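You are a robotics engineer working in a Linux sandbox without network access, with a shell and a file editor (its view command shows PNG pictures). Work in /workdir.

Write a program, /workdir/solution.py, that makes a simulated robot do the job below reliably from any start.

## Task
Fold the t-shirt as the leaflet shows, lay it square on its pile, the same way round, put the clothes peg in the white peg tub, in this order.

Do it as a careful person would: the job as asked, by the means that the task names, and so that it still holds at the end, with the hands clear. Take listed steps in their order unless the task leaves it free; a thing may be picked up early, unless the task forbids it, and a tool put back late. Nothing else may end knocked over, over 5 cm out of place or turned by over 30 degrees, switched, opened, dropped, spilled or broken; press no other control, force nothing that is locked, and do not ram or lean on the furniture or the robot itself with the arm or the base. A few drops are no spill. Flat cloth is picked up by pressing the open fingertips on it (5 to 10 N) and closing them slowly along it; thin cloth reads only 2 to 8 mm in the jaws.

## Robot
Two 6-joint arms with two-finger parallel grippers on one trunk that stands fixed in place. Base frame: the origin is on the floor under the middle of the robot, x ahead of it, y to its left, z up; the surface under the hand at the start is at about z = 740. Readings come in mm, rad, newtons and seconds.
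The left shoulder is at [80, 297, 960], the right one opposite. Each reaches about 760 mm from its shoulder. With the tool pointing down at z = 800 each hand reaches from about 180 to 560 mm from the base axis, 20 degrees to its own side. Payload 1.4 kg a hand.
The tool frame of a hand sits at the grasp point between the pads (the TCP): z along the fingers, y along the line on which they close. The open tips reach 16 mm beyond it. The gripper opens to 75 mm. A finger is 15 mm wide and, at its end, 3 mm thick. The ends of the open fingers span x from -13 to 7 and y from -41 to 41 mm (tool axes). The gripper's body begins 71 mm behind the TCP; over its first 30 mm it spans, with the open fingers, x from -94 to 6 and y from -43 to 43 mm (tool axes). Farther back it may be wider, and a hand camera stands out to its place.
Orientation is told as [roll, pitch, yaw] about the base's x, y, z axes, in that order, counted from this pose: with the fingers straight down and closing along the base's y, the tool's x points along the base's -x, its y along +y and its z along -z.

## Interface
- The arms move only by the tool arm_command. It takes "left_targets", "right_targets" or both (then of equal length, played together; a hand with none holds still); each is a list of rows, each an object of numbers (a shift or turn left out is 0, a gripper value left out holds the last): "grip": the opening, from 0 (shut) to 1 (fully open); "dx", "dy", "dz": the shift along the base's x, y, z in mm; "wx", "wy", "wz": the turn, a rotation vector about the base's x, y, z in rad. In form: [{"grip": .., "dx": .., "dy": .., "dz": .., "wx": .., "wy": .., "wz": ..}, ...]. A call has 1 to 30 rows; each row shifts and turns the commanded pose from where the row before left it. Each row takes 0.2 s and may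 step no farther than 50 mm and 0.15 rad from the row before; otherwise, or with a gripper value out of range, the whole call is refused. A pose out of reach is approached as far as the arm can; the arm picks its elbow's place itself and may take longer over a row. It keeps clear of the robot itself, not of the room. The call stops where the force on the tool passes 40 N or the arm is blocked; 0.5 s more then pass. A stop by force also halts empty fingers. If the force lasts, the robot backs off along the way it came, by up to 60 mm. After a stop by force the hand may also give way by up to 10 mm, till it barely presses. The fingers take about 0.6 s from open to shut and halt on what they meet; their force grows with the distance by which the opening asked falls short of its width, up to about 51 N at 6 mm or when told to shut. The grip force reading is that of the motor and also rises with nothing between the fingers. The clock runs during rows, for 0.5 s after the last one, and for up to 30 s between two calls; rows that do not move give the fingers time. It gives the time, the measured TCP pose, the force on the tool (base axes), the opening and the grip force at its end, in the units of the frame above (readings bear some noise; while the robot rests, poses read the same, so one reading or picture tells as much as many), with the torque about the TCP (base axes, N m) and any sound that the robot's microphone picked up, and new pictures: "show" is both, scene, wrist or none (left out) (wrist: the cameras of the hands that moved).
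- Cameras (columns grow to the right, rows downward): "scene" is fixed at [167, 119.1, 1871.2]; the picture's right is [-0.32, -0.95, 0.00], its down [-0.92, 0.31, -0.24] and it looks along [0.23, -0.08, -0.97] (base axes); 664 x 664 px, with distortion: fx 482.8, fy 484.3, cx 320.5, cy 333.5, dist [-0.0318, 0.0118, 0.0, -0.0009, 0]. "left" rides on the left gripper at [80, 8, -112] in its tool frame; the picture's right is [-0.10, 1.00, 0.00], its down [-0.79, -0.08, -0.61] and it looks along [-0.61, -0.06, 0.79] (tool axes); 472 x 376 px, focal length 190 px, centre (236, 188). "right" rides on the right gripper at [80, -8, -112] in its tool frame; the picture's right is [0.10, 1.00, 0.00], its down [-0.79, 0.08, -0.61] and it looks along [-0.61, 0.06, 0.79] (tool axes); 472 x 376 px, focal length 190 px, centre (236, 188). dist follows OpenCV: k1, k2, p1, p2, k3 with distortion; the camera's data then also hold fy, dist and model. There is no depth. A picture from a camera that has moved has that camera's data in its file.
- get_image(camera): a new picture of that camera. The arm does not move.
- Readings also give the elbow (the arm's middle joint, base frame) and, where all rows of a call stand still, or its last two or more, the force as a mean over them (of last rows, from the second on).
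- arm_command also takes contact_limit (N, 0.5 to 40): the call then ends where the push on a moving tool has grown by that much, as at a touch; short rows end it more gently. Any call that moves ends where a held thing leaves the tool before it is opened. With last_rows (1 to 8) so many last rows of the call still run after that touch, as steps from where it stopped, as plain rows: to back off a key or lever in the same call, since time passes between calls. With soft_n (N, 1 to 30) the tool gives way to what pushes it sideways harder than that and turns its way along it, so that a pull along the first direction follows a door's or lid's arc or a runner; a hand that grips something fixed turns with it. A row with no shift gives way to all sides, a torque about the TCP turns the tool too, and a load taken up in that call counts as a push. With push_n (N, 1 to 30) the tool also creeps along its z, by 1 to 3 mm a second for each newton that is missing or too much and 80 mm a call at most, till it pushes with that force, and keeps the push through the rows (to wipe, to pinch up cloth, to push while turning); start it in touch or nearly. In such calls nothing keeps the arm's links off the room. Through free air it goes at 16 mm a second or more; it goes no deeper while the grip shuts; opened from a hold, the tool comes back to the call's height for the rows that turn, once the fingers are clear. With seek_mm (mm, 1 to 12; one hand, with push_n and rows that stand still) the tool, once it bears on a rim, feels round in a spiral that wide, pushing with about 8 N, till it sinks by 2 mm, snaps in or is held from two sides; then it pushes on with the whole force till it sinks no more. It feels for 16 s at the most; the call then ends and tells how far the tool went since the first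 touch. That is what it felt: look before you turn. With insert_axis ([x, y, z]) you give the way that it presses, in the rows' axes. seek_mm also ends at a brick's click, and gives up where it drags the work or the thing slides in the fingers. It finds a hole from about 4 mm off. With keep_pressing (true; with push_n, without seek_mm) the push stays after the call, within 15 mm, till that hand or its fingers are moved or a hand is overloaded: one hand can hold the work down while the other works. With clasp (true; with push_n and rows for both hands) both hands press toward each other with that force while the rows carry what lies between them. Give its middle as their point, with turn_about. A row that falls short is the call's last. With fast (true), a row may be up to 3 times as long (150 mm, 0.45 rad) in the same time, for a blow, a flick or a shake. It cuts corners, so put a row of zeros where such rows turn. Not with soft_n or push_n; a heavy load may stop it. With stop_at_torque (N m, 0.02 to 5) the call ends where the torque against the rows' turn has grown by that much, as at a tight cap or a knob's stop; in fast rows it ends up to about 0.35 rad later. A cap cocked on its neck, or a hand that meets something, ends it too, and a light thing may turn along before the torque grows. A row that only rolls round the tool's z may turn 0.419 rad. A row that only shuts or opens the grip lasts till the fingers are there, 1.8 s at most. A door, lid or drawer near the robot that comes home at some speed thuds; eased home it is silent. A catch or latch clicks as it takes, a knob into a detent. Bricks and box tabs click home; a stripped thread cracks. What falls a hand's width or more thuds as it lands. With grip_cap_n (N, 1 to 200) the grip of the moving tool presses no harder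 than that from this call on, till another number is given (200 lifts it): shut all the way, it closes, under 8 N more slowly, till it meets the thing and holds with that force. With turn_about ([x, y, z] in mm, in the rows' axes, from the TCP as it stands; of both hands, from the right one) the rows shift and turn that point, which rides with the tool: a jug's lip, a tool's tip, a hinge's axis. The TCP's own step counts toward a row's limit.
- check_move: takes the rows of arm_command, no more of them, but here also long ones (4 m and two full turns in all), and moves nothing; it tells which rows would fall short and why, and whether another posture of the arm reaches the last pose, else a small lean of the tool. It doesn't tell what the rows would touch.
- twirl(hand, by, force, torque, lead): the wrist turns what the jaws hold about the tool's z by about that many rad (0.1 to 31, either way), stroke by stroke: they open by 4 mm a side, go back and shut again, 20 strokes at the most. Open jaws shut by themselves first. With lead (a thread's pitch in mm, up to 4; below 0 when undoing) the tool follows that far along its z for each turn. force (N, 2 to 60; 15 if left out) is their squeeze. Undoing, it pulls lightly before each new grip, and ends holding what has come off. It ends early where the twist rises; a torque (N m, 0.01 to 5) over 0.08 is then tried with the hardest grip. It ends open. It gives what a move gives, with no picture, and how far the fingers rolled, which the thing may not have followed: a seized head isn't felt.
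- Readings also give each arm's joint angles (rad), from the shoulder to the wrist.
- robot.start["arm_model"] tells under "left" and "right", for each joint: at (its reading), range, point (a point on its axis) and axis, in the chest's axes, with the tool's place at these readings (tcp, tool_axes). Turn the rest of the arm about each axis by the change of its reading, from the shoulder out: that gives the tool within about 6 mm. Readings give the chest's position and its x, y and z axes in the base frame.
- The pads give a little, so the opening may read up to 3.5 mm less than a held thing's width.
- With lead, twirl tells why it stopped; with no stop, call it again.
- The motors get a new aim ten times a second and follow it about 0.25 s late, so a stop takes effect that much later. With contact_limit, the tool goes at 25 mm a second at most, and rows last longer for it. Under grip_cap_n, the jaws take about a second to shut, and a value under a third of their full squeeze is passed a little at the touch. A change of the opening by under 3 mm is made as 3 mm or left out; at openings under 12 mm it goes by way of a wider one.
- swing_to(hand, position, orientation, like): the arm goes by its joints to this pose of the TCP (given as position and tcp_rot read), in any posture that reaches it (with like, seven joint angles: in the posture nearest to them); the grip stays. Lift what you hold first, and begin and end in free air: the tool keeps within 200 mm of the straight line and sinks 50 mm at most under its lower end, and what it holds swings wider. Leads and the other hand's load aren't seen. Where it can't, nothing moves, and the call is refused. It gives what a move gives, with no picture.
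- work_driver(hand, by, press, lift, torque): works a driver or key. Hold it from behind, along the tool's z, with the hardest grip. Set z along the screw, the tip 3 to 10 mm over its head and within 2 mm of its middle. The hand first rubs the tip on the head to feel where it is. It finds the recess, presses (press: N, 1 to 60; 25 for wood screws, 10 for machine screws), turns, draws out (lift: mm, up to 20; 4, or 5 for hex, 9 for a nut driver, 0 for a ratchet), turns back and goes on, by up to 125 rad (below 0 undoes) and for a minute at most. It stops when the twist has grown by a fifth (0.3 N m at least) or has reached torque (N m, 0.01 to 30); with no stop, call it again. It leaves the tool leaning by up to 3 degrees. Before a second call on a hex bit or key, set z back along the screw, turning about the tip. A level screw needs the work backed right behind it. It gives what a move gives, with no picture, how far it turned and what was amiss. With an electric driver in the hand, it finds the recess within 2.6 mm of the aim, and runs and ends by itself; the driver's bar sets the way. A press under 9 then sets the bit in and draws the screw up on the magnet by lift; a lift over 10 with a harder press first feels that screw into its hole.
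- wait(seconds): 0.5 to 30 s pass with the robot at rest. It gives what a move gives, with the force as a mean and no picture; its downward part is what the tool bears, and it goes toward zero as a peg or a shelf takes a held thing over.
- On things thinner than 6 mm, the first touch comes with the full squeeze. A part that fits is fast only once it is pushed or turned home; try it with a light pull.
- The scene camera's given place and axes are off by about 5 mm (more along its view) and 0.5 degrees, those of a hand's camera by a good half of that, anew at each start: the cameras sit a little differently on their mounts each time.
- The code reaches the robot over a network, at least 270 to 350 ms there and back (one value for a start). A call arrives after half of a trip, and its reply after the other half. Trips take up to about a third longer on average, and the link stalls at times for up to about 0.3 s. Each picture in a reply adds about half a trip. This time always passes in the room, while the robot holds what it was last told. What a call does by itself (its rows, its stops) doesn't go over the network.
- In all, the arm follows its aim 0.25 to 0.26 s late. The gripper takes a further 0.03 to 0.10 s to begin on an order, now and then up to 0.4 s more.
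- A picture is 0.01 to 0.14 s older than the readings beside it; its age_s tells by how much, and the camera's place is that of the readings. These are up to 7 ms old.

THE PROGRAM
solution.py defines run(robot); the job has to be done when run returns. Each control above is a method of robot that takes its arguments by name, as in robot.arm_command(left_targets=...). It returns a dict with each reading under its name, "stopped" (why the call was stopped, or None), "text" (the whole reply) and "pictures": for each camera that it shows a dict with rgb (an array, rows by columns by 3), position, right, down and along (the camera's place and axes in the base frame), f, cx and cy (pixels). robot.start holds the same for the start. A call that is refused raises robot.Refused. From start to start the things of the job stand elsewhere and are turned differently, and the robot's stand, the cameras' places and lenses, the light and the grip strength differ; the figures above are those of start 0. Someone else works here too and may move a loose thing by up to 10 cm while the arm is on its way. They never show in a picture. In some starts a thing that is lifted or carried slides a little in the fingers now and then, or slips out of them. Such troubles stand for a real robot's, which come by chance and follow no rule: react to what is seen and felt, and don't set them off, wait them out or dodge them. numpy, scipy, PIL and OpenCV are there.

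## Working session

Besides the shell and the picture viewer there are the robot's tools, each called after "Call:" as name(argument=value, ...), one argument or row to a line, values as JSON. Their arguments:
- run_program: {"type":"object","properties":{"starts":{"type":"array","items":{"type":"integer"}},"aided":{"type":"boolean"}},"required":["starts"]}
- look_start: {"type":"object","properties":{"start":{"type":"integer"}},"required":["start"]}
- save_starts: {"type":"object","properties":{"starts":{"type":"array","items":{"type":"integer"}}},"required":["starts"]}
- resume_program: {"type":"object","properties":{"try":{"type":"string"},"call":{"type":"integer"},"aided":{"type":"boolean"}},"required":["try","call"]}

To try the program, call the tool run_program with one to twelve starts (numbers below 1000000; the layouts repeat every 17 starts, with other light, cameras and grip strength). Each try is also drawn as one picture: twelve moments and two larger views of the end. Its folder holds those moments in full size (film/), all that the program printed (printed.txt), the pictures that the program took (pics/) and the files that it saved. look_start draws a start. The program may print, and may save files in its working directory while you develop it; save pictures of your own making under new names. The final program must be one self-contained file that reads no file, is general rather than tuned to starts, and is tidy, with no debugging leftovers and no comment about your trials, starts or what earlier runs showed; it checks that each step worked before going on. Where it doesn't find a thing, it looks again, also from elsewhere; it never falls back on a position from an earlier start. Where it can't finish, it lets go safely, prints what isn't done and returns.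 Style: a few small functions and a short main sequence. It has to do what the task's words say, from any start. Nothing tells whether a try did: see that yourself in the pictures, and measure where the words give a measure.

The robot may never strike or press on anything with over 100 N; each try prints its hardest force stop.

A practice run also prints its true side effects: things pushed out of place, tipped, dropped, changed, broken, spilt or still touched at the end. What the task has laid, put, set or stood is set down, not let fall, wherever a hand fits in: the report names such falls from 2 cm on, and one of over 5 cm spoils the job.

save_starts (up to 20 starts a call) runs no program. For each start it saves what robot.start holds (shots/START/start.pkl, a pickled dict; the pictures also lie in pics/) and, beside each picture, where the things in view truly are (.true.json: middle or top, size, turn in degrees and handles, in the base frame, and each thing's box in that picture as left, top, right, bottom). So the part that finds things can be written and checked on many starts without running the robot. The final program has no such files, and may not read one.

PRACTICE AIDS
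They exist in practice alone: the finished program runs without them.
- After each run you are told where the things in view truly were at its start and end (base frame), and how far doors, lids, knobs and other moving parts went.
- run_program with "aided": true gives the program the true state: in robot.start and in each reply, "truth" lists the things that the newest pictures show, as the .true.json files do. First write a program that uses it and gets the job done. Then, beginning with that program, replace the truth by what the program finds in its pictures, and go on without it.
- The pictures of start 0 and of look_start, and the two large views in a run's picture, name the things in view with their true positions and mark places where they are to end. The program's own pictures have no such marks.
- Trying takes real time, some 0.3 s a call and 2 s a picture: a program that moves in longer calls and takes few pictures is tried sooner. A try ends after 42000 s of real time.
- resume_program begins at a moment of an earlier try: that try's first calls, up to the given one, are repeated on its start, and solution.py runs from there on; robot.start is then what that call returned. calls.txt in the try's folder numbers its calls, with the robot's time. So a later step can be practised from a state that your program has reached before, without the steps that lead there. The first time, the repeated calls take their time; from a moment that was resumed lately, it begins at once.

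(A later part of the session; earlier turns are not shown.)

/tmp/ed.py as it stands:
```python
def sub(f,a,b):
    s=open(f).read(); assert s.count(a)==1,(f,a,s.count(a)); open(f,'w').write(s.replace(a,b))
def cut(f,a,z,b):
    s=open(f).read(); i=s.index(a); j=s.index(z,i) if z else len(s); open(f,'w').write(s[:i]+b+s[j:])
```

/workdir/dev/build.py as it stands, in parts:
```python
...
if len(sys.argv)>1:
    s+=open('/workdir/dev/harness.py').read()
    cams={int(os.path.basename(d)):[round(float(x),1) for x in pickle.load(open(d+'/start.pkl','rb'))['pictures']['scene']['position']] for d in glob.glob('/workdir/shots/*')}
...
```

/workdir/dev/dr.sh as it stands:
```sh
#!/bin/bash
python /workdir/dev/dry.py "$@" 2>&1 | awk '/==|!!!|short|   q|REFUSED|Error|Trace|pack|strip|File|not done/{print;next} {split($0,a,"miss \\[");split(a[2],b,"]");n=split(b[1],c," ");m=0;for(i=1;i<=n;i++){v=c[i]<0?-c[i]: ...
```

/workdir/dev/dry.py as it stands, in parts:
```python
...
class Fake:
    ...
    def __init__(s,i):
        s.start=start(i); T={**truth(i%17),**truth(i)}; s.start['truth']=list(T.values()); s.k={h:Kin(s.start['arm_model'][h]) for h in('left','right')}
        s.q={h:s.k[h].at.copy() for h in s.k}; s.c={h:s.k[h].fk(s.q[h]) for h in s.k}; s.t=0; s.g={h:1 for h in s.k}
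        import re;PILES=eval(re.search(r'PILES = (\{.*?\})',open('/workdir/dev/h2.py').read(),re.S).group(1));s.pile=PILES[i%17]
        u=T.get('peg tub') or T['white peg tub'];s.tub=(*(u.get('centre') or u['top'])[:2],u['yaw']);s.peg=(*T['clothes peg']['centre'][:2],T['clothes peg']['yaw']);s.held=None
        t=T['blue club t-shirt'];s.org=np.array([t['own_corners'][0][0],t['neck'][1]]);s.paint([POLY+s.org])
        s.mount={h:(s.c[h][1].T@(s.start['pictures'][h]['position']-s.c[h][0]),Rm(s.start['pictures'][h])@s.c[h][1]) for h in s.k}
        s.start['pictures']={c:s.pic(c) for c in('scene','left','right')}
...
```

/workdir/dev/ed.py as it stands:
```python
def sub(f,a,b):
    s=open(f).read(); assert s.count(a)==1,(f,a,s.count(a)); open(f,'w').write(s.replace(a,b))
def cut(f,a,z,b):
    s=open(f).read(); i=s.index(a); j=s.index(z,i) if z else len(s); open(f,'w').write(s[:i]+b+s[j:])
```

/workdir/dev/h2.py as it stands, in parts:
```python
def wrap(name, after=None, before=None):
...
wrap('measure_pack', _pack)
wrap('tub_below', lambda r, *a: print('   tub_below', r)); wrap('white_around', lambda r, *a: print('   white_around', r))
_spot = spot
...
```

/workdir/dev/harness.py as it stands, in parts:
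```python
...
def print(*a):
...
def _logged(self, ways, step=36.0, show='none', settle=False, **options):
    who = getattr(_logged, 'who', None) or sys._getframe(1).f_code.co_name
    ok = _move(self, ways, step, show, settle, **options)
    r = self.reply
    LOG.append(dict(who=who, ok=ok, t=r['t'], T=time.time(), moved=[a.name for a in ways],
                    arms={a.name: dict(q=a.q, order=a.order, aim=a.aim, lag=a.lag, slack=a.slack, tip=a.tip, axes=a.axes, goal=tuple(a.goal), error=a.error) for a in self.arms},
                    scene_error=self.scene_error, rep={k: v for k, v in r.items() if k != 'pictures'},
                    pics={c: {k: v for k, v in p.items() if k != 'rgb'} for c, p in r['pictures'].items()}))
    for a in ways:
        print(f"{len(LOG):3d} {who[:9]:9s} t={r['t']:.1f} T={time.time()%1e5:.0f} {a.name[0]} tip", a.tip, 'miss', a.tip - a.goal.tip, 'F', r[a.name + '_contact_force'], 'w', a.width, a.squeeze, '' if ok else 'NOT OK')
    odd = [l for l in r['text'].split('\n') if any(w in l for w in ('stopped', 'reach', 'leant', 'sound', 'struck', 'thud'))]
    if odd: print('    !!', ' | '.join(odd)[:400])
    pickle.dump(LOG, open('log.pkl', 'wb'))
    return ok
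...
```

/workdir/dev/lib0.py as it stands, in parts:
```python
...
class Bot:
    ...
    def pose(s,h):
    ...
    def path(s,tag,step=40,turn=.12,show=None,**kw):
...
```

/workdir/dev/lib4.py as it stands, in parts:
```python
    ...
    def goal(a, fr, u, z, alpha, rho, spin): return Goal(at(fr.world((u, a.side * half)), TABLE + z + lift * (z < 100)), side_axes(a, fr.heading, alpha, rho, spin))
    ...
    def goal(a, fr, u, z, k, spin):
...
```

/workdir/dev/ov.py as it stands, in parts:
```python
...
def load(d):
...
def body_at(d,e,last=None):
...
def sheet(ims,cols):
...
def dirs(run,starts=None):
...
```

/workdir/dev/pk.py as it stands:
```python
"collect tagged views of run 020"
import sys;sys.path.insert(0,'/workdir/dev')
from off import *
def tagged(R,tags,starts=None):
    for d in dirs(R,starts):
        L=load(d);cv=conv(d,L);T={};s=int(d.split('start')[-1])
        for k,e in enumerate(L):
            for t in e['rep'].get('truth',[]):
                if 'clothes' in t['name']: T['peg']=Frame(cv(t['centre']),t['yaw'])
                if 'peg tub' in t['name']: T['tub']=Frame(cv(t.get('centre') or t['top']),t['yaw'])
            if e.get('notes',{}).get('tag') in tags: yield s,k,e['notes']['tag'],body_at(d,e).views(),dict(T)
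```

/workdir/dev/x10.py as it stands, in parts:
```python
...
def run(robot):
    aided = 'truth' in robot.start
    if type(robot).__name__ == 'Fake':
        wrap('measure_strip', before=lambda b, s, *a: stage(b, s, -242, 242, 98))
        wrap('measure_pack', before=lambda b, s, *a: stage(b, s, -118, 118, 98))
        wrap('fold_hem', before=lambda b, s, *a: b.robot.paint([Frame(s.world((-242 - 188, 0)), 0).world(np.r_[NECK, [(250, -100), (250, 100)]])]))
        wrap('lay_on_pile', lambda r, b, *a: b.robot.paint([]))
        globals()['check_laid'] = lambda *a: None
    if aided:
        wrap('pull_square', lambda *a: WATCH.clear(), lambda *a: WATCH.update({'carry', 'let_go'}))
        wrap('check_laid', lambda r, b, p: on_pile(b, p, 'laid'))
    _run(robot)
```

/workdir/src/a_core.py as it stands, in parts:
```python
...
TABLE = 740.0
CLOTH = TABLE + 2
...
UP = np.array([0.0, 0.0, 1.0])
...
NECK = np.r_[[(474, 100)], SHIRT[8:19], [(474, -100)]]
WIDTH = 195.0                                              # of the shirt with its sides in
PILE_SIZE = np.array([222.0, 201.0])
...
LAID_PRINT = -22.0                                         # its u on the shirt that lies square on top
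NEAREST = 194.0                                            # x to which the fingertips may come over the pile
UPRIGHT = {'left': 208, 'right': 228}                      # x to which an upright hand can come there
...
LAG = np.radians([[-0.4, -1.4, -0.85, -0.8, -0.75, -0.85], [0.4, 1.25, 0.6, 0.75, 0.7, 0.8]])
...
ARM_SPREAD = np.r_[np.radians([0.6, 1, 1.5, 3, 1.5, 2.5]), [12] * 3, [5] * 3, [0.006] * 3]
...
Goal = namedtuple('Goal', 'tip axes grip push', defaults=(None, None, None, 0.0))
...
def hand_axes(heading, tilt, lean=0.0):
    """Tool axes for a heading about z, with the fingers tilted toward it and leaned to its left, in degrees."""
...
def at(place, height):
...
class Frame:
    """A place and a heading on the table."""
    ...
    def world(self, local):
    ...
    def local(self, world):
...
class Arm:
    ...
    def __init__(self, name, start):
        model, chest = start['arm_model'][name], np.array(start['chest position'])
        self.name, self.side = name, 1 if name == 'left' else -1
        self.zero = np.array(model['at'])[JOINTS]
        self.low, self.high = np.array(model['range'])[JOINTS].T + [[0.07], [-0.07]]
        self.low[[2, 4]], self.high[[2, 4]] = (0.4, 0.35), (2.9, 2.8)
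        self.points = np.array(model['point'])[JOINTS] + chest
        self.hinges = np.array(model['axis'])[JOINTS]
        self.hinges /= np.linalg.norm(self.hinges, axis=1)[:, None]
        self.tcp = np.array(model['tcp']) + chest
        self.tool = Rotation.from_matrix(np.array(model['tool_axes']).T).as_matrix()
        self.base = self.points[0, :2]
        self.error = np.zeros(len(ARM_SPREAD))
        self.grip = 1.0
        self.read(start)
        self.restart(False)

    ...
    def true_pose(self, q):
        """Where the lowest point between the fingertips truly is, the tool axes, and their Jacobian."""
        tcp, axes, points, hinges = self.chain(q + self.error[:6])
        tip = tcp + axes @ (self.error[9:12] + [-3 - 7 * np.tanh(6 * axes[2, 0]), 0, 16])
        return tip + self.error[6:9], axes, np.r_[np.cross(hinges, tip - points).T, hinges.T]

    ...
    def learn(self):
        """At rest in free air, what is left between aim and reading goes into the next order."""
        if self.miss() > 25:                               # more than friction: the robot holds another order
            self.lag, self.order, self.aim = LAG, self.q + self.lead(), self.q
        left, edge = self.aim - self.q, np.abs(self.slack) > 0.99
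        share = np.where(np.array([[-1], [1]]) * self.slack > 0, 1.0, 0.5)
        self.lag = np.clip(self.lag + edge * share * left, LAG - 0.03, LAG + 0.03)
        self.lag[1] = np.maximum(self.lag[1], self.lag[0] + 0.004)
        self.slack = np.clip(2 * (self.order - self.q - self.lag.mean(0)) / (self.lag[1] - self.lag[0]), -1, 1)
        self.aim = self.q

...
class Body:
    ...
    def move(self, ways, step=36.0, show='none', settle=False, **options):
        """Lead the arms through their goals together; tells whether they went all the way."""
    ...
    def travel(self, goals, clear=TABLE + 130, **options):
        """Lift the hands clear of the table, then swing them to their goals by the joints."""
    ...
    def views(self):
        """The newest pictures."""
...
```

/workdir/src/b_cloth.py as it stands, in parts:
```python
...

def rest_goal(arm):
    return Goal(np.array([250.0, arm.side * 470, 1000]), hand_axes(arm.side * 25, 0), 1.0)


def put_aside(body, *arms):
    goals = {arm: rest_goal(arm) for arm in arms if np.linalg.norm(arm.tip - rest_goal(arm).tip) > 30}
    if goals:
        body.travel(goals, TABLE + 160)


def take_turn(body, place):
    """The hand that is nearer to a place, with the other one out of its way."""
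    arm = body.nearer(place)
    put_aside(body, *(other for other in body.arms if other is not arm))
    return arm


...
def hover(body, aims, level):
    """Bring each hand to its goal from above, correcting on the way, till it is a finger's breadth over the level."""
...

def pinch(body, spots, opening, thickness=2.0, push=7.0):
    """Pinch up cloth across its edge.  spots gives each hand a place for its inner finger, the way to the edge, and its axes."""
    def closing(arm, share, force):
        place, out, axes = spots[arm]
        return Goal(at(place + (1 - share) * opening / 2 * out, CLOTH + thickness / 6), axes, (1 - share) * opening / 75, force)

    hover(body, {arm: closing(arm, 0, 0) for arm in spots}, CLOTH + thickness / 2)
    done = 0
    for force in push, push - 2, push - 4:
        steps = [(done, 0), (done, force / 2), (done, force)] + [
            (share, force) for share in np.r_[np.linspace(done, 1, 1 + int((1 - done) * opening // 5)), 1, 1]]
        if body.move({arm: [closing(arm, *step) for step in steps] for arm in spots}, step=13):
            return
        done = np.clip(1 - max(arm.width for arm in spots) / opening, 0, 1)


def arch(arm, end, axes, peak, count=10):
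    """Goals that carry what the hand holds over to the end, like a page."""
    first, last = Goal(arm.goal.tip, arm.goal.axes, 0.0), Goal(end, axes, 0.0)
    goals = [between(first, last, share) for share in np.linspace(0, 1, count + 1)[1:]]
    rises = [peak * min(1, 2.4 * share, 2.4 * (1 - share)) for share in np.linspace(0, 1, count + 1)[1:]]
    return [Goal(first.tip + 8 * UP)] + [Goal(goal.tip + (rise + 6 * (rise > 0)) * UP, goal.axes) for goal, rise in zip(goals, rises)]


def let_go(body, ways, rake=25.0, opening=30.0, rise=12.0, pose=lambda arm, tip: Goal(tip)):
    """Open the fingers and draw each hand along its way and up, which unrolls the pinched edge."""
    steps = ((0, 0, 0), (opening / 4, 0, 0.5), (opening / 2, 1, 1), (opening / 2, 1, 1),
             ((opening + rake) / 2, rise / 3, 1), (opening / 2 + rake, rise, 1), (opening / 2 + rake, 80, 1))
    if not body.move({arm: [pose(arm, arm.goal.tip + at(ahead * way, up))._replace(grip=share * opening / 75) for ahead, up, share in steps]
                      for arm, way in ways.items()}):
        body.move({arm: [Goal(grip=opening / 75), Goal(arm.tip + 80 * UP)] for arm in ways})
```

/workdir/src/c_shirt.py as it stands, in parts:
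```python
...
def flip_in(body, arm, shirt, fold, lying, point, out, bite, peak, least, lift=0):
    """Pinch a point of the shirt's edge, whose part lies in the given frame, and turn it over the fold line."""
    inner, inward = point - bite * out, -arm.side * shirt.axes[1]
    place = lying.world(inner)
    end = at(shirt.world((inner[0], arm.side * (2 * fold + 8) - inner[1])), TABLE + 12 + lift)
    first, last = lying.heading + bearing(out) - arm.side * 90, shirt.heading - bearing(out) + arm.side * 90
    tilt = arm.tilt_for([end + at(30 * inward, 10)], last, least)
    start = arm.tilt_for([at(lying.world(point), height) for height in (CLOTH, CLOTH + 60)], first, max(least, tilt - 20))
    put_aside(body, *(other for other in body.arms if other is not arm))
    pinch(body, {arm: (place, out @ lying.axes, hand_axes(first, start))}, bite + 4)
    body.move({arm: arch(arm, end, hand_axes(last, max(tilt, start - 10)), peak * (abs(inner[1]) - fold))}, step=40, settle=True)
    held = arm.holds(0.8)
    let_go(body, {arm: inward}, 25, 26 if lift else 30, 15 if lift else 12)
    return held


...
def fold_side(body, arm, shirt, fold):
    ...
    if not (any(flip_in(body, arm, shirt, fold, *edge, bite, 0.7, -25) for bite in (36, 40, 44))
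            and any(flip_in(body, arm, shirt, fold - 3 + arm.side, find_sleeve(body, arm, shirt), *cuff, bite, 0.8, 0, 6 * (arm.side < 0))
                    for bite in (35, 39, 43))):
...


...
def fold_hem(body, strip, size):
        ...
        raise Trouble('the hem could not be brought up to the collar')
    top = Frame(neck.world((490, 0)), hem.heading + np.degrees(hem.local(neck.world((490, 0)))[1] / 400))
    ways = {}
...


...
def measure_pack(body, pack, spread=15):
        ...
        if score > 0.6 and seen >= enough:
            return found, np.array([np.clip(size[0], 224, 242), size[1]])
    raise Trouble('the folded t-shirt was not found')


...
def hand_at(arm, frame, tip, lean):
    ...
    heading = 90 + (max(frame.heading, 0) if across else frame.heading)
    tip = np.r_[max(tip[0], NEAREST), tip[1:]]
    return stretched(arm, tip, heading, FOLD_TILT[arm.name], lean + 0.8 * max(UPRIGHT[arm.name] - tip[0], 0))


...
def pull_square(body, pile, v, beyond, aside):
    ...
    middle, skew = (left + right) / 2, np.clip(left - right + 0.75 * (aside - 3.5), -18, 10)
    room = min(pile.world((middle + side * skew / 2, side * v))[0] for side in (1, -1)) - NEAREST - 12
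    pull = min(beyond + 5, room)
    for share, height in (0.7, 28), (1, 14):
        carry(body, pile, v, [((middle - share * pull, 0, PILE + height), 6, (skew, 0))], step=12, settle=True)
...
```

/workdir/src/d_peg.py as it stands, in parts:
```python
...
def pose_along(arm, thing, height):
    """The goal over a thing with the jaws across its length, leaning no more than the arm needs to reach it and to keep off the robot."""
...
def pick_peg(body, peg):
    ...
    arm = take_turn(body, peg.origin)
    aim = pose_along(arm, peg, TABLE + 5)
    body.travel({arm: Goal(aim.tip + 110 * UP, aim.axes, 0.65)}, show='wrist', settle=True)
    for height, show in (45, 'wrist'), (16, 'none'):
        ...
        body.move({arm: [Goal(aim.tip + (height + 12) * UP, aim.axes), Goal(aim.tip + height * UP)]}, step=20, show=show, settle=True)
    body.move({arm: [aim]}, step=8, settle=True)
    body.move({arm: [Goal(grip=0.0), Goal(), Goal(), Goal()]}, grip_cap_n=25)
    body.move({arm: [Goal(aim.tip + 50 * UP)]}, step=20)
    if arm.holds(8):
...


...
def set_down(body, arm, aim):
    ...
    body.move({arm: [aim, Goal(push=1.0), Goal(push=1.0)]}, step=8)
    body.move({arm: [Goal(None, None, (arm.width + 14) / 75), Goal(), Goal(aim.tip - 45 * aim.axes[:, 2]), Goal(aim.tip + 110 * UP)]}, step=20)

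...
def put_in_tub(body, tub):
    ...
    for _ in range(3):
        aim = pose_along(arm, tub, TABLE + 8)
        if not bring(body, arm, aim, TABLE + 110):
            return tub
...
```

```bash
cd /workdir; cat > dev/pa.py <<'E'
"pa.py R: the packs from above"
import sys;sys.path.insert(0,'/workdir/dev')
from pk import *
ims=[]
for d in dirs(sys.argv[1],eval(sys.argv[2]) if len(sys.argv)>2 else None):
    L=load(d);K=[k for k,e in enumerate(L) if 'pack' in e.get('notes',{})]
    if not K: continue
    k=K[0];fr=Frame(*L[k]['notes']['pack'][:2])
    parts=[]
    for kk,ur in (k,(20,150)),(k-1,(-150,20)):
        vs=body_at(d,L[kk]).views()
        a=top(vs[0],fr,ur,(-130,130),1.0,CLOTH+12);b=top(vs[1],fr,ur,(-130,130),1.0,CLOTH+12)
        if vs[0].arm.name=='right':a,b=b,a
        a[:,130:]=b[:,130:];parts.append(a)
    im=np.vstack(parts);im=np.clip((im.astype(float)/255)**0.8*255,0,255).astype(np.uint8)
    cv2.rectangle(im,(30,25),(230,275),(0,0,255))
    cv2.putText(im,d.split('start')[-1],(3,18),0,.6,(0,0,255),2);ims.append(im)
sheet(ims,5)
E
python dev/pa.py 021; grep -h "box\|offsets" runs/021_start1{03,10,12,14}/log.txt | cut -c1-80; for s in 103 104 105 108 109 110 112 114 115 116; do grep -h "offsets" runs/021_start$s/log.txt | tr -d '\n'; echo; done
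```

```text
     box [399.1 -71.2] -0.7 [476.1 196.8] 1.0
     box [521.2 -84.4] 0.1 [479.6 193.1] 1.0
     box [405.3 -91.5] 0.2 [232.8 203.9] 1.0
     box [353.8 -21.3] -10.9 [237.1 205.8] 1.0
     box [348.1 320.6] 12.4 [223.5 198.4] 0.75
   offsets [33.  -3.6 -4. ]
   offsets [ 6.   2.8 -2. ]
     box [406.  -67.8] -2.6 [474.5 195.1] 1.0
     box [524.7 -80.4] 0.7 [469.  195.3] 1.0
     box [401.7 -79.9] 2.1 [229.8 205.4] 1.0
     box [357.2   2. ] -9.1 [233.4 205.1] 1.0
     box [370.2 343.7] 0.5 [223.9 200. ] 0.75
   offsets [22.  -0.4 -2. ]
   offsets [ 4.   0.1 -2. ]
     box [410.5  25.2] 1.3 [479.6 198.4] 1.0
     box [524.8  12.6] 4.2 [479.1 195.4] 1.0
     box [407.5   5.9] 5.2 [232.8 201.5] 1.0
     box [366.8  37. ] -24.1 [234.4 199. ] 1.0
     box [312.2 397.7] 3.3 [225.7 201.6] 0.875
   offsets [ 26.  -10.4  -4. ]
   offsets [6.8 0.4 0. ]
     box [ 402.3 -114.1] -0.0 [468.4 198.2] 1.0
     box [ 517.8 -125.4] 2.3 [470.9 196.3] 1.0
     box [ 403.7 -131.1] 3.7 [227.7 206.5] 1.0
     box [354.2 -52.5] -17.3 [234.3 208.8] 1.0
     box [346.4 300.4] 7.6 [222.7 199.4] 1.0
   offsets [24.9 -5.2 -4. ]
   offsets [ 1.3  3.  -2. ]
   offsets [33.  -3.6 -4. ]   offsets [ 6.   2.8 -2. ]
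   offsets [42.1 -4.  -4. ]   offsets [ 6.8 -2.7 -4. ]
   offsets [ 42.  -13.9  -4. ]   offsets [43.4 -7.7 -2. ]   offsets [-7.8 -0.9  0. ]
   offsets [21.8 -6.5 -2. ]   offsets [ 2.7 11.   2. ]
   offsets [ 17.3 -17.   -6. ]   offsets [23.4 -3.2  0. ]   offsets [4.  3.1 0. ]
   offsets [22.  -0.4 -2. ]   offsets [ 4.   0.1 -2. ]
   offsets [ 26.  -10.4  -4. ]   offsets [6.8 0.4 0. ]
   offsets [24.9 -5.2 -4. ]   offsets [ 1.3  3.  -2. ]
   offsets [ 31.3 -10.   -4. ]   offsets [ 7.2 -4.8 -2. ]
   offsets [23.4  1.3  0. ]   offsets [5.8 5.4 0. ]
```

View /workdir/v/a.png

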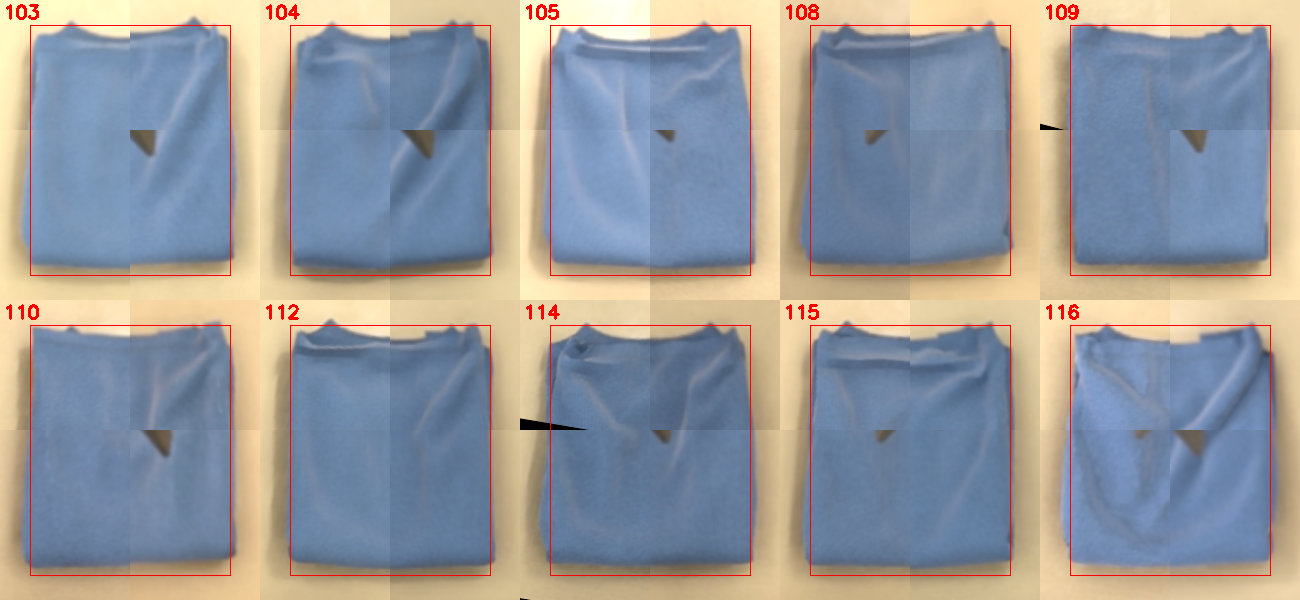

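```bash
cd /workdir; cat dev/off.py | head -60; ls runs/021_start112/film; python - <<'E'
import sys;sys.path.insert(0,'/workdir/dev')
from pk import *
ims=[]
for d in dirs('021',[104,110,112]):
    L=load(d);K=[k for k,e in enumerate(L) if 'offsets' in e.get('notes',{})]
    for k in K[0],K[0]+2,K[-1]-1,K[-1]:
        for v in body_at(d,L[k]).views():
            if v.arm is not None and v.arm.name=='left':
                im=cv2.resize(np.clip(v.rgb,0,255).astype(np.uint8),None,fx=1,fy=1);cv2.putText(im,d[-3:]+' '+str(k)+L[k]['who'],(3,18),0,.6,(0,0,255),2);ims.append(im[...,::-1].copy())
sheet(ims,4)
E
```

```text
"offline namespace with the whole program"
import sys,glob;sys.path.insert(0,'/workdir/dev')
exec(''.join(open(f).read() for f in sorted(glob.glob('/workdir/src/[a-z]_*.py'))))
import pickle,util
from ov import load,dirs,top,sheet
np.set_printoptions(precision=1,suppress=True,linewidth=170)
class Rb:pass
def body_at(d,e,last=None):
    i=int(d.split('start')[-1]);r=Rb();r.start=util.start(i if glob.glob(f'/workdir/shots/{i}') else i%17);b=Body(r);last=last or e
    for a in b.arms:a.error=last['arms'][a.name]['error'];a.read(e['rep'])
    b.scene_error=last['scene_error']
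    b.reply=dict(e['rep'],pictures={c:dict(p,rgb=cv2.imread(p['file'])[:,:,::-1]) for c,p in e['pics'].items()})
    return b
def conv(d,L):
    i=int(d.split('start')[-1])%17;t0=util.truth(i)['blue club t-shirt'];sh=Frame(*[e['notes']['shirt0'] for e in L if 'shirt0' in e.get('notes',{})][0])
    T=Frame((t0['own_corners'][0][0],t0['neck'][1]),0);return lambda p:sh.world(T.local(p))
00_0s.png
01_29s.png
02_47s.png
03_75s.png
04_95s.png
05_125s.png
06_154s.png
07_194s.png
08_231s.png
09_259s.png
10_293s.png
11_350s.png
```

View /workdir/v/a.png

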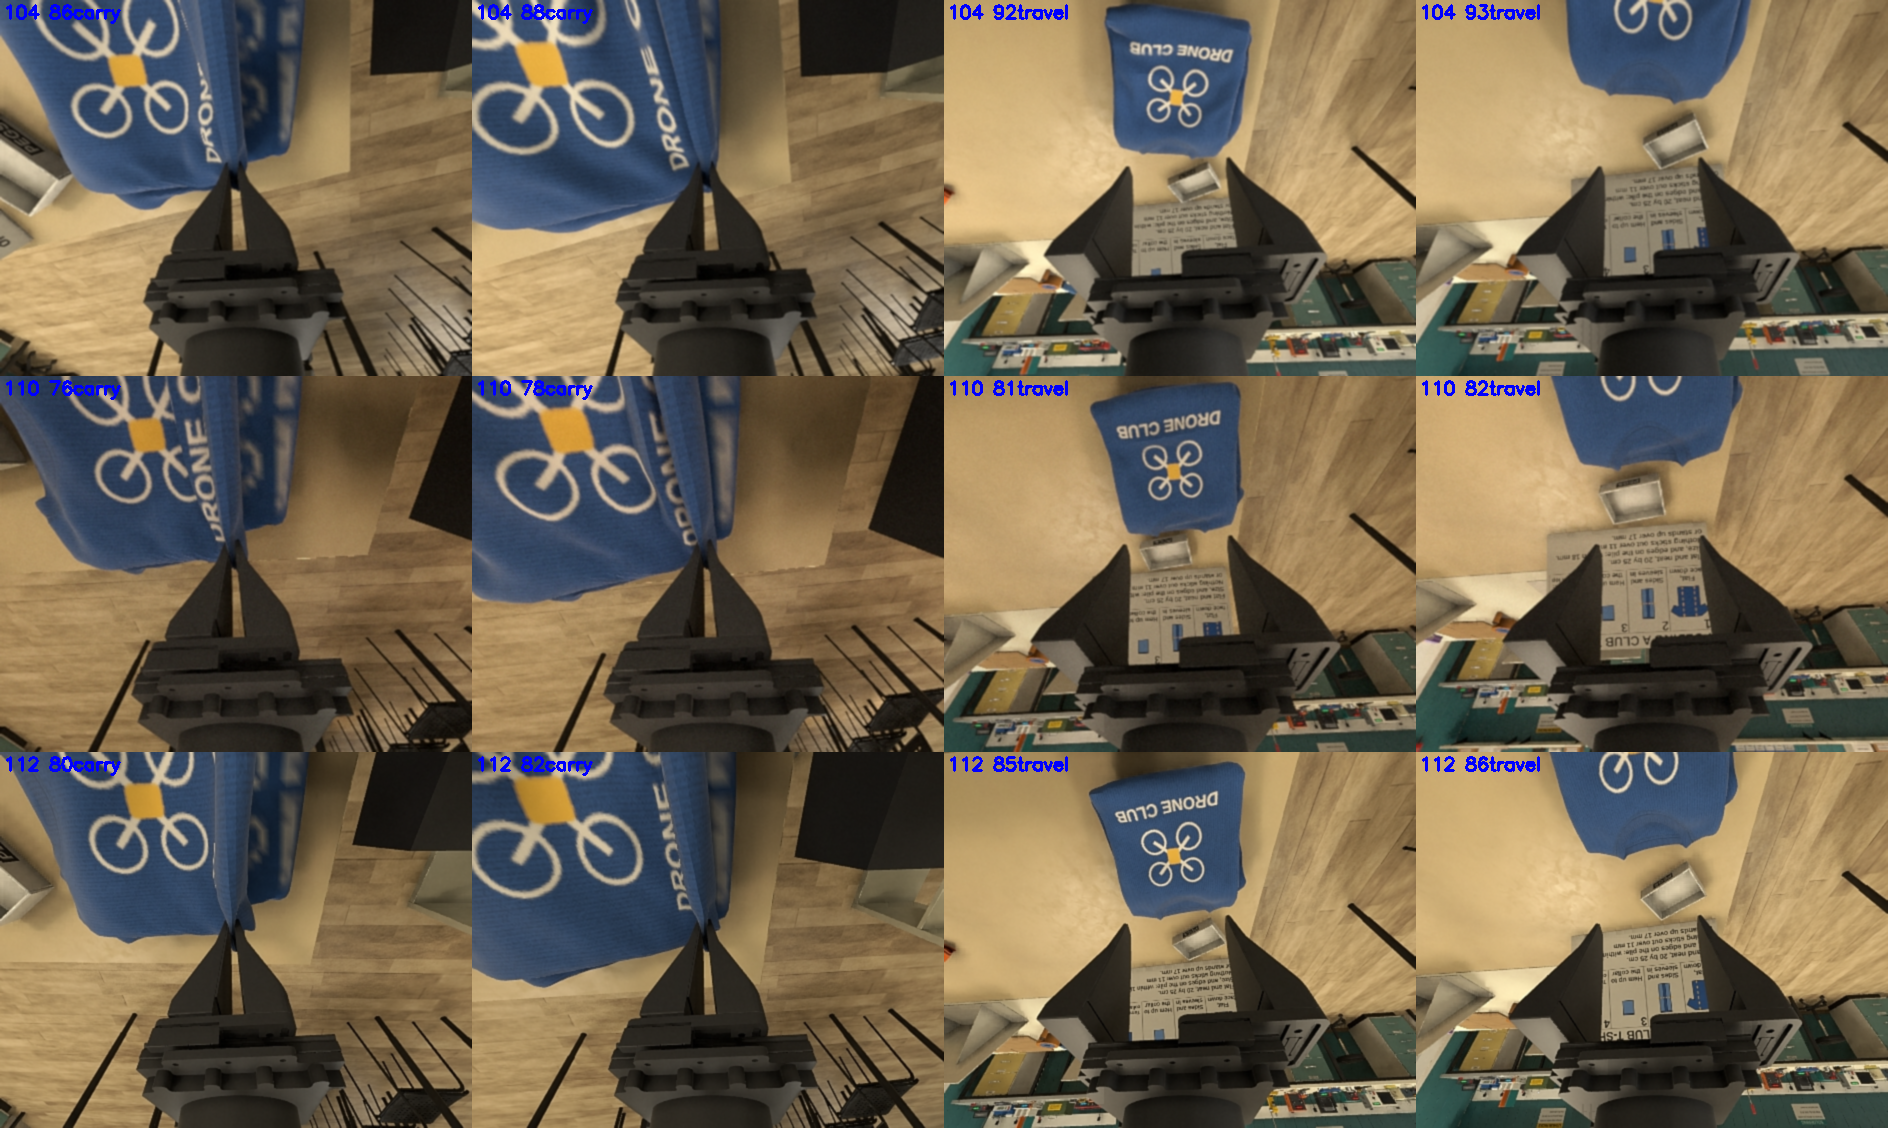

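```bash
cd /workdir; cp -r src dev/src_r021; python - <<'E'
import sys;sys.path.insert(0,'dev')
from ed import *
A,B,C,D,M=('src/'+n+'.py' for n in('a_core','b_cloth','c_shirt','d_peg','e_main'))
sub(A,"WIDTH = 195.0                                              # of the shirt with its sides in",
      "WIDTH = 186.0                                              # with the sides in; they spread when it is turned over")
sub(A,"NEAREST = 194.0                                            # x to which","NEAREST = {'left': 194, 'right': 208}                      # x to which")
sub(A,"""        self.error = np.zeros(len(ARM_SPREAD))
""","""        self.error, self.height_error = np.zeros(len(ARM_SPREAD)), 0.0
""")
sub(A,"return tip + self.error[6:9], axes,","return tip + self.error[6:9] + self.height_error * UP, axes,")
sub(A,"""        self.lag = np.clip(self.lag + edge * share * left, LAG - 0.03, LAG + 0.03)
""","""        lag = self.lag + edge * share * left
        self.lag = np.clip(lag, LAG - 0.03, LAG + 0.03)
        if self.tip[2] > TABLE + 100:                      # up here nothing can be holding the hand back
            self.order = self.order - (lag - self.lag).mean(0)
""")
cut(B,"def rest_goal","def take_turn",'''def rest_goal(arm):
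    return Goal(np.array([250.0, arm.side * 470, 1000]), hand_axes(arm.side * 25, 0))


def put_aside(body, *arms):
    """Take these hands to their rest.  If the way is barred, the other hand goes to its own rest first."""
    goals = {arm: rest_goal(arm) for arm in arms if np.linalg.norm(arm.tip - rest_goal(arm).tip) > 30}
    if goals and not body.travel(goals, TABLE + 160):
        for arm in sorted(body.arms, key=lambda arm: arm in goals):
            body.travel({arm: rest_goal(arm)}, TABLE + 160)


''')
cut(B,"def pinch(","def arch",'''def press(body, goals, flat):
    """Press the fingers down gently.  On flat cloth, where they come to rest corrects the height that the pictures gave."""
    for _ in range(4):
        if not body.move({arm: [goal._replace(push=share * goal.push) for share in (0, 0.35, 0.7, 1)] for arm, goal in goals.items()}, step=10):
            return False
        errors = {arm: flat * (CLOTH - 0.5 - arm.tip[2]) for arm in goals}
        for arm, error in errors.items():
            arm.height_error += error
        if max(errors.values()) < 4:
            break
    return True


def pinch(body, spots, opening, thickness=2.0, flat=False):
    """Pinch up cloth across its edge.  spots gives each hand a place for its inner finger, the way to the edge, and its axes."""
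    def closing(arm, share, push):
        place, out, axes = spots[arm]
        return Goal(at(place + (1 - share) * opening / 2 * out, CLOTH + thickness / 6), axes, (1 - share) * opening / 75, push)

    hover(body, {arm: closing(arm, 0, 0) for arm in spots}, CLOTH + thickness / 2)
    done = 0
    for push in 7, 5, 3:
        shares = np.r_[np.linspace(done, 1, 1 + int((1 - done) * opening // 5)), 1, 1]
        if (press(body, {arm: closing(arm, done, push) for arm in spots}, flat and not done)
                and body.move({arm: [closing(arm, share, push) for share in shares] for arm in spots})):
            return
        done = np.clip(1 - max(arm.width for arm in spots) / opening, 0, 1)


''')
cut(B,"    steps = ((0, 0, 0), (opening / 4",None,'''    steps = (0, 0, 0), (opening / 4, 0, 0.5), (opening / 2, 1, 1), (opening / 2, 1, 1), ((opening + rake) / 2, rise / 3, 1), (opening / 2 + rake, rise, 1)
    goals = {arm: [pose(arm, arm.goal.tip + at(ahead * way, up))._replace(grip=share * opening / 75) for ahead, up, share in steps]
             for arm, way in ways.items()}
    if not body.move({arm: way + [Goal(way[-1].tip + (80 - rise) * UP)] for arm, way in goals.items()}):
        body.move({arm: [Goal(grip=opening / 75), Goal(arm.tip + 80 * UP)] for arm in ways})
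''')
sub(C,"hand_axes(first, start))}, bite + 4)","hand_axes(first, start))}, bite + 4, flat=True)")
sub(C,"fold - 3 + arm.side","fold - 5 + arm.side")
sub(C,"top = Frame(neck.world((490, 0)), hem.heading + np.degrees(hem.local(neck.world((490, 0)))[1] / 400))",
      "top = Frame(neck.world((482, 0)), hem.heading + np.degrees(hem.local(neck.world((482, 0)))[1] / 400))")
sub(C,"np.clip(size[0], 224, 242)","np.clip(size[0], 228, 244)")
sub(C,"max(tip[0], NEAREST)","max(tip[0], NEAREST[arm.name])")
sub(C,"""    room = min(pile.world((middle + side * skew / 2, side * v))[0] for side in (1, -1)) - NEAREST - 12
    pull = min(beyond + 5, room)
""","""    room = min(pile.world((middle + arm.side * skew / 2, arm.side * v))[0] - NEAREST[arm.name] for arm in body.arms)
    pull = min(beyond + 7, room - 6)
""")
sub(D,"""    aim = pose_along(arm, peg, TABLE + 5)
    body.travel""","""    aim = pose_along(arm, peg, TABLE + 4)
    body.travel""")
sub(D,"        aim = pose_along(arm, peg, TABLE + 5)\n","        aim = pose_along(arm, peg, TABLE + 4)\n")
sub(D,"""    body.move({arm: [aim]}, step=8, settle=True)
    body.move({arm: [Goal(grip=0.0), Goal(), Goal(), Goal()]}, grip_cap_n=25)
""","""    for _ in range(2):
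        body.move({arm: [aim]}, step=8, settle=True)
        if arm.tip[2] < aim.tip[2] + 3:
            break
    body.move({arm: [Goal(grip=0.0)] + [Goal()] * 7}, grip_cap_n=25)
""")
sub(D,"(arm.width + 14) / 75","(arm.width + 11) / 75")
sub(D,"""        aim = pose_along(arm, tub, TABLE + 8)
""","""        rim = pose_along(arm, tub, TABLE + 30)
        aim = Goal(at(rim.tip + 22 * rim.axes[:, 2], TABLE + 8), rim.axes)
""")
E
python dev/build.py h2 x10; timeout 550 dev/dr.sh 2 6 15 3 13 12 2>&1 | tail -70
```

```text
210 press     t=170.2 T=40723 l tip [283.6  95.4 732.7] miss [-12.   11.7  -9.6] F [0, 0, 0] w 35.5 0 
210 press     t=170.2 T=40723 r tip [283.6 -74.8 731.7] miss [-12.1 -12.7 -10.6] F [0, 0, 0] w 35.5 0 
== time 187.20000000000002
== start 3
226 press     t=28.4 T=40728 l tip [283.2 250.8 735. ] miss [ 0.5  2.  -7.3] F [0, 0, 0] w 40.0 0 
227 press     t=30.1 T=40728 l tip [282.9 250.8 735. ] miss [ 0.3  2.1 -7.3] F [0, 0, 0] w 40.0 0 
228 press     t=31.8 T=40728 l tip [282.4 250.9 735. ] miss [-0.3  2.2 -7.3] F [0, 0, 0] w 40.0 0 
229 press     t=33.5 T=40728 l tip [281.7 251.  735. ] miss [-0.9  2.3 -7.3] F [0, 0, 0] w 40.0 0 
237 press     t=54.3 T=40728 l tip [559.2 331.9 715.9] miss [-18.   -0.1 -26.5] F [0, 0, 0] w 39.0 0 
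238 press     t=56.0 T=40728 l tip [557.8 331.8 716.1] miss [-19.3  -0.2 -26.3] F [0, 0, 0] w 39.0 0 
239 press     t=57.7 T=40728 l tip [556.8 331.8 716.3] miss [-20.3  -0.3 -26.1] F [0, 0, 0] w 39.0 0 
240 press     t=59.4 T=40729 l tip [555.7 331.7 716.4] miss [-21.4  -0.4 -25.9] F [0, 0, 0] w 39.0 0 
250 press     t=89.0 T=40730 r tip [282.8 -91.2 730.5] miss [ -0.1  -7.9 -11.8] F [0, 0, 0] w 40.0 0 
251 press     t=90.7 T=40730 r tip [282.7 -91.2 730.6] miss [ -0.3  -8.  -11.8] F [0, 0, 0] w 40.0 0 
252 press     t=92.4 T=40730 r tip [282.5 -91.3 730.6] miss [ -0.4  -8.1 -11.7] F [0, 0, 0] w 40.0 0 
253 press     t=94.1 T=40730 r tip [283.1 -91.  730.8] miss [  0.2  -7.7 -11.6] F [0, 0, 0] w 40.0 0 
261 press     t=115.3 T=40731 r tip [ 554.3 -170.1  713.1] miss [-22.9  -3.7 -29.3] F [0, 0, 0] w 39.0 0 
262 press     t=117.0 T=40731 r tip [ 553.  -170.5  713.4] miss [-24.2  -4.1 -28.9] F [0, 0, 0] w 39.0 0 
263 press     t=118.7 T=40731 r tip [ 551.8 -170.9  713.7] miss [-25.5  -4.5 -28.6] F [0, 0, 0] w 39.0 0 
264 press     t=120.4 T=40731 r tip [ 550.6 -171.2  713.9] miss [-26.7  -4.8 -28.4] F [0, 0, 0] w 39.0 0 
   strip [463.8  85.3] 0.0 [478.1 198.3]
   strip [524.2  12.8] 0.1 [477.8 198.2]
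282 press     t=172.2 T=40734 l tip [283.4  96.7 733. ] miss [-12.1  11.   -9.3] F [0, 0, 0] w 35.5 0 
282 press     t=172.2 T=40734 r tip [283.6 -73.9 732. ] miss [-12.1 -13.3 -10.3] F [0, 0, 0] w 35.5 0 
== time 189.20000000000002
== start 13
298 press     t=27.4 T=40739 l tip [235.1 200.6 735.8] miss [ 2.1  3.7 -6.6] F [0, 0, 0] w 40.0 0 
299 press     t=29.1 T=40739 l tip [235.  200.6 735.8] miss [ 2.   3.8 -6.6] F [0, 0, 0] w 40.0 0 
300 press     t=30.8 T=40739 l tip [234.6 200.7 735.8] miss [ 1.6  3.9 -6.6] F [0, 0, 0] w 40.0 0 
301 press     t=32.5 T=40739 l tip [234.  201.  735.8] miss [ 1.   4.1 -6.5] F [0, 0, 0] w 40.0 0 
309 press     t=53.3 T=40739 l tip [511.8 282.4 721.1] miss [-15.7   2.3 -21.2] F [0, 0, 0] w 39.0 0 
310 press     t=55.0 T=40739 l tip [511.  282.4 721.3] miss [-16.5   2.3 -21. ] F [0, 0, 0] w 39.0 0 
311 press     t=56.7 T=40740 l tip [510.3 282.4 721.5] miss [-17.3   2.3 -20.8] F [0, 0, 0] w 39.0 0 
312 press     t=58.4 T=40740 l tip [509.5 282.5 721.7] miss [-18.    2.3 -20.6] F [0, 0, 0] w 39.0 0 
322 press     t=87.4 T=40741 r tip [ 235.1 -141.4  734.1] miss [ 1.8 -6.1 -8.2] F [0, 0, 0] w 40.0 0 
323 press     t=89.1 T=40741 r tip [ 234.9 -141.5  734.1] miss [ 1.6 -6.2 -8.2] F [0, 0, 0] w 40.0 0 
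324 press     t=90.8 T=40741 r tip [ 234.4 -141.8  734.1] miss [ 1.1 -6.5 -8.2] F [0, 0, 0] w 40.0 0 
325 press     t=92.5 T=40741 r tip [ 235.3 -141.2  734.2] miss [ 2.  -6.  -8.1] F [0, 0, 0] w 40.0 0 
333 press     t=113.7 T=40742 r tip [ 508.7 -220.6  719.8] miss [-18.9  -2.3 -22.5] F [0, 0, 0] w 39.0 0 
334 press     t=115.4 T=40742 r tip [ 508.  -220.7  720.1] miss [-19.6  -2.4 -22.2] F [0, 0, 0] w 39.0 0 
335 press     t=117.1 T=40742 r tip [ 507.3 -220.8  720.5] miss [-20.4  -2.5 -21.9] F [0, 0, 0] w 39.0 0 
336 press     t=118.8 T=40742 r tip [ 506.6 -221.   720.7] miss [-21.   -2.7 -21.6] F [0, 0, 0] w 39.0 0 
   strip [413.   31.6] 0.0 [480.3 197.8]
   strip [525.1  11. ] 0.0 [480.4 197.9]
354 press     t=170.2 T=40745 l tip [283.1  95.3 732.8] miss [-12.   11.4  -9.6] F [0, 0, 0] w 35.5 0 
354 press     t=170.2 T=40745 r tip [283.1 -75.5 731.7] miss [-12.1 -13.4 -10.7] F [0, 0, 0] w 35.5 0 
== time 187.20000000000002
== start 12
370 press     t=26.8 T=40750 l tip [234.5  56.3 730.1] miss [  1.4   9.5 -12.2] F [0, 0, 0] w 40.0 0 
371 press     t=28.5 T=40750 l tip [234.4  56.4 730.2] miss [  1.3   9.6 -12.1] F [0, 0, 0] w 40.0 0 
372 press     t=30.2 T=40750 l tip [234.3  56.4 730.2] miss [  1.2   9.7 -12.1] F [0, 0, 0] w 40.0 0 
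373 press     t=31.9 T=40750 l tip [234.5  56.2 730.4] miss [  1.4   9.5 -12. ] F [0, 0, 0] w 40.0 0 
381 press     t=53.1 T=40751 l tip [506.2 135.9 717.1] miss [-21.3   6.  -25.2] F [0, 0, 0] w 39.0 0 
382 press     t=54.8 T=40751 l tip [505.2 136.3 717.4] miss [-22.3   6.4 -24.9] F [0, 0, 0] w 39.0 0 
383 press     t=56.5 T=40751 l tip [504.3 136.7 717.7] miss [-23.2   6.8 -24.6] F [0, 0, 0] w 39.0 0 
384 press     t=58.2 T=40751 l tip [503.5 137.1 718. ] miss [-24.    7.2 -24.4] F [0, 0, 0] w 39.0 0 
405 press     t=113.9 T=40753 r tip [ 515.1 -368.8  720.6] miss [-12.6  -0.3 -21.7] F [0, 0, 0] w 39.0 0 
406 press     t=115.6 T=40753 r tip [ 514.2 -368.7  720.8] miss [-13.5  -0.1 -21.6] F [0, 0, 0] w 39.0 0 
407 press     t=117.3 T=40753 r tip [ 513.3 -368.5  720.9] miss [-14.4   0.  -21.4] F [0, 0, 0] w 39.0 0 
408 press     t=119.0 T=40754 r tip [ 512.4 -368.3  721. ] miss [-15.2   0.2 -21.3] F [0, 0, 0] w 39.0 0 
   strip [ 413.6 -118.4] 0.0 [479.5 198.1]
   strip [ 525.4 -132.4] -0.0 [478.3 198.2]
426 press     t=171.4 T=40757 l tip [283.  -37.3 722.8] miss [-13.4  21.9 -19.6] F [0, 0, 0] w 35.5 0 
426 press     t=171.4 T=40757 r tip [ 288.6 -208.7  737.3] miss [-7.8 -3.1 -5.1] F [0, 0, 0] w 35.5 0 
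   pack [ 451.7 -130.7] 0.2 [229.5 198.3]
438 swivel    t=206.2 T=40760 r tip [ 445.1 -134.7  740.4] miss [-6.6 -4.  -7.6] F [0, 0, 0] w 75.0 0 
   pack [360.3 -38.3] -24.0 [230.9 197.5]
450 press     t=242.4 T=40762 l tip [470.5  10.  716.2] miss [-18.6  17.3 -29.8] F [0, 0, 0] w 47.0 0 
450 press     t=242.4 T=40762 r tip [ 405.6 -165.9  729.2] miss [-17.6 -11.1 -16.8] F [0, 0, 0] w 47.0 0 
== time 291.2
```

```bash
cd /workdir; python - <<'E'
import sys;sys.path.insert(0,'dev')
from ed import *
sub('dev/x10.py',"        globals()['check_laid'] = lambda *a: None\n","        globals()['check_laid'] = lambda *a: None\n        globals()['press'] = lambda b, g, f, p=press: p(b, g, False)\n")
sub('dev/dr.sh','$2!="pinch"','$2!="pinch"&&$2!="press"')
sub('dev/h2.py',"wrap('tub_below'","wrap('press', lambda r, b, g, f: f and print('   height', [round(a.height_error, 1) for a in b.arms]))\nwrap('tub_below'")
sub('dev/harness.py',"error=a.error)","error=a.error, height=a.height_error)")
E
python dev/build.py h2 x10; timeout 550 dev/dr.sh 2 6 15 3 13 12 2>&1 | grep -v "strip\|pack" | tail -50
```

```text
== start 2
 66 swivel    t=183.2 T=40796 r tip [442.7 -39.6 738.2] miss [-5.1 -4.8 -9.8] F [0, 0, 0] w 75.0 0 
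   q peg set (np.float64(406.92819727558094), np.float64(8.511198554037843), np.float64(-179.99388383937563)) [406.9   8.6 760.9] tub (566.0, 408.0, -66.0)
   q peg set (np.float64(566.8751923444117), np.float64(412.5262551487355), np.float64(112.95557113818896)) [564.6 411.6 764. ] tub (566.0, 408.0, -66.0)
== time 325.49999999999994
== start 6
184 swivel    t=185.0 T=40821 l tip [445.2  15.  737.5] miss [ -6.5   3.  -10.5] F [0, 0, 0] w 75.0 0 
   q peg set (np.float64(406.9421439273904), np.float64(8.149599672495333), np.float64(179.9973316344346)) [407.    8.1 760.8] tub (533.0, 503.0, -107.0)
   q peg set (np.float64(537.8332187375063), np.float64(498.403576834778), np.float64(-106.99691590766011)) [533.9 499.6 763.7] tub (533.0, 503.0, -107.0)
== time 331.80000000000007
== start 15
302 swivel    t=183.6 T=40853 l tip [447.9  15.7 737.3] miss [ -6.4   3.  -10.7] F [0, 0, 0] w 75.0 0 
   q peg set (np.float64(407.0235429239706), np.float64(7.6410481722961086), np.float64(179.99228724434676)) [407.    7.7 761.2] tub (544.0, 477.0, -80.0)
   q peg set (np.float64(545.5376921319862), np.float64(474.55517792736805), np.float64(-79.99618408343419)) [543.9 474.3 763.6] tub (544.0, 477.0, -80.0)
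== time 326.70000000000005
== start 3
420 swivel    t=185.6 T=40878 l tip [442.5  19.8 737.5] miss [ -6.6   2.6 -10.5] F [0, 0, 0] w 75.0 0 
   q peg set (np.float64(407.51007842279614), np.float64(5.572308802987943), np.float64(179.9755277705522)) [407.5   5.6 761. ] tub (632.0, 454.0, -82.0)
   q peg set (np.float64(639.7176359271061), np.float64(452.7496778511211), np.float64(-79.88690727595197)) [633.5 451.6 757.7] tub (632.0, 454.0, -82.0)
== time 334.6
== start 13
538 swivel    t=183.8 T=40907 l tip [445.3  15.5 737.4] miss [ -6.4   3.  -10.6] F [0, 0, 0] w 75.0 0 
   q peg set (np.float64(406.9348804997112), np.float64(8.078432246302294), np.float64(-179.9981214065754)) [406.9   8.1 761.1] tub (593.0, 421.0, -88.0)
   q peg set (np.float64(598.1888262141567), np.float64(420.0122114243593), np.float64(-89.92609493672288)) [594.1 420.  763.5] tub (593.0, 421.0, -88.0)
== time 329.7
== start 12
656 swivel    t=184.4 T=40933 r tip [ 444.2 -135.   740. ] miss [-5.5 -3.5 -8. ] F [0, 0, 0] w 75.0 0 
   q peg set (np.float64(406.86329164415463), np.float64(7.9260309470448576), np.float64(-179.99848004469456)) [406.9   7.9 760.9] tub (605.0, 261.0, -87.0)
   q peg set (np.float64(608.3078765119303), np.float64(263.43578756024766), np.float64(92.94939962344529)) [605.1 263.3 761.8] tub (605.0, 261.0, -87.0)
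== time 327.8
```

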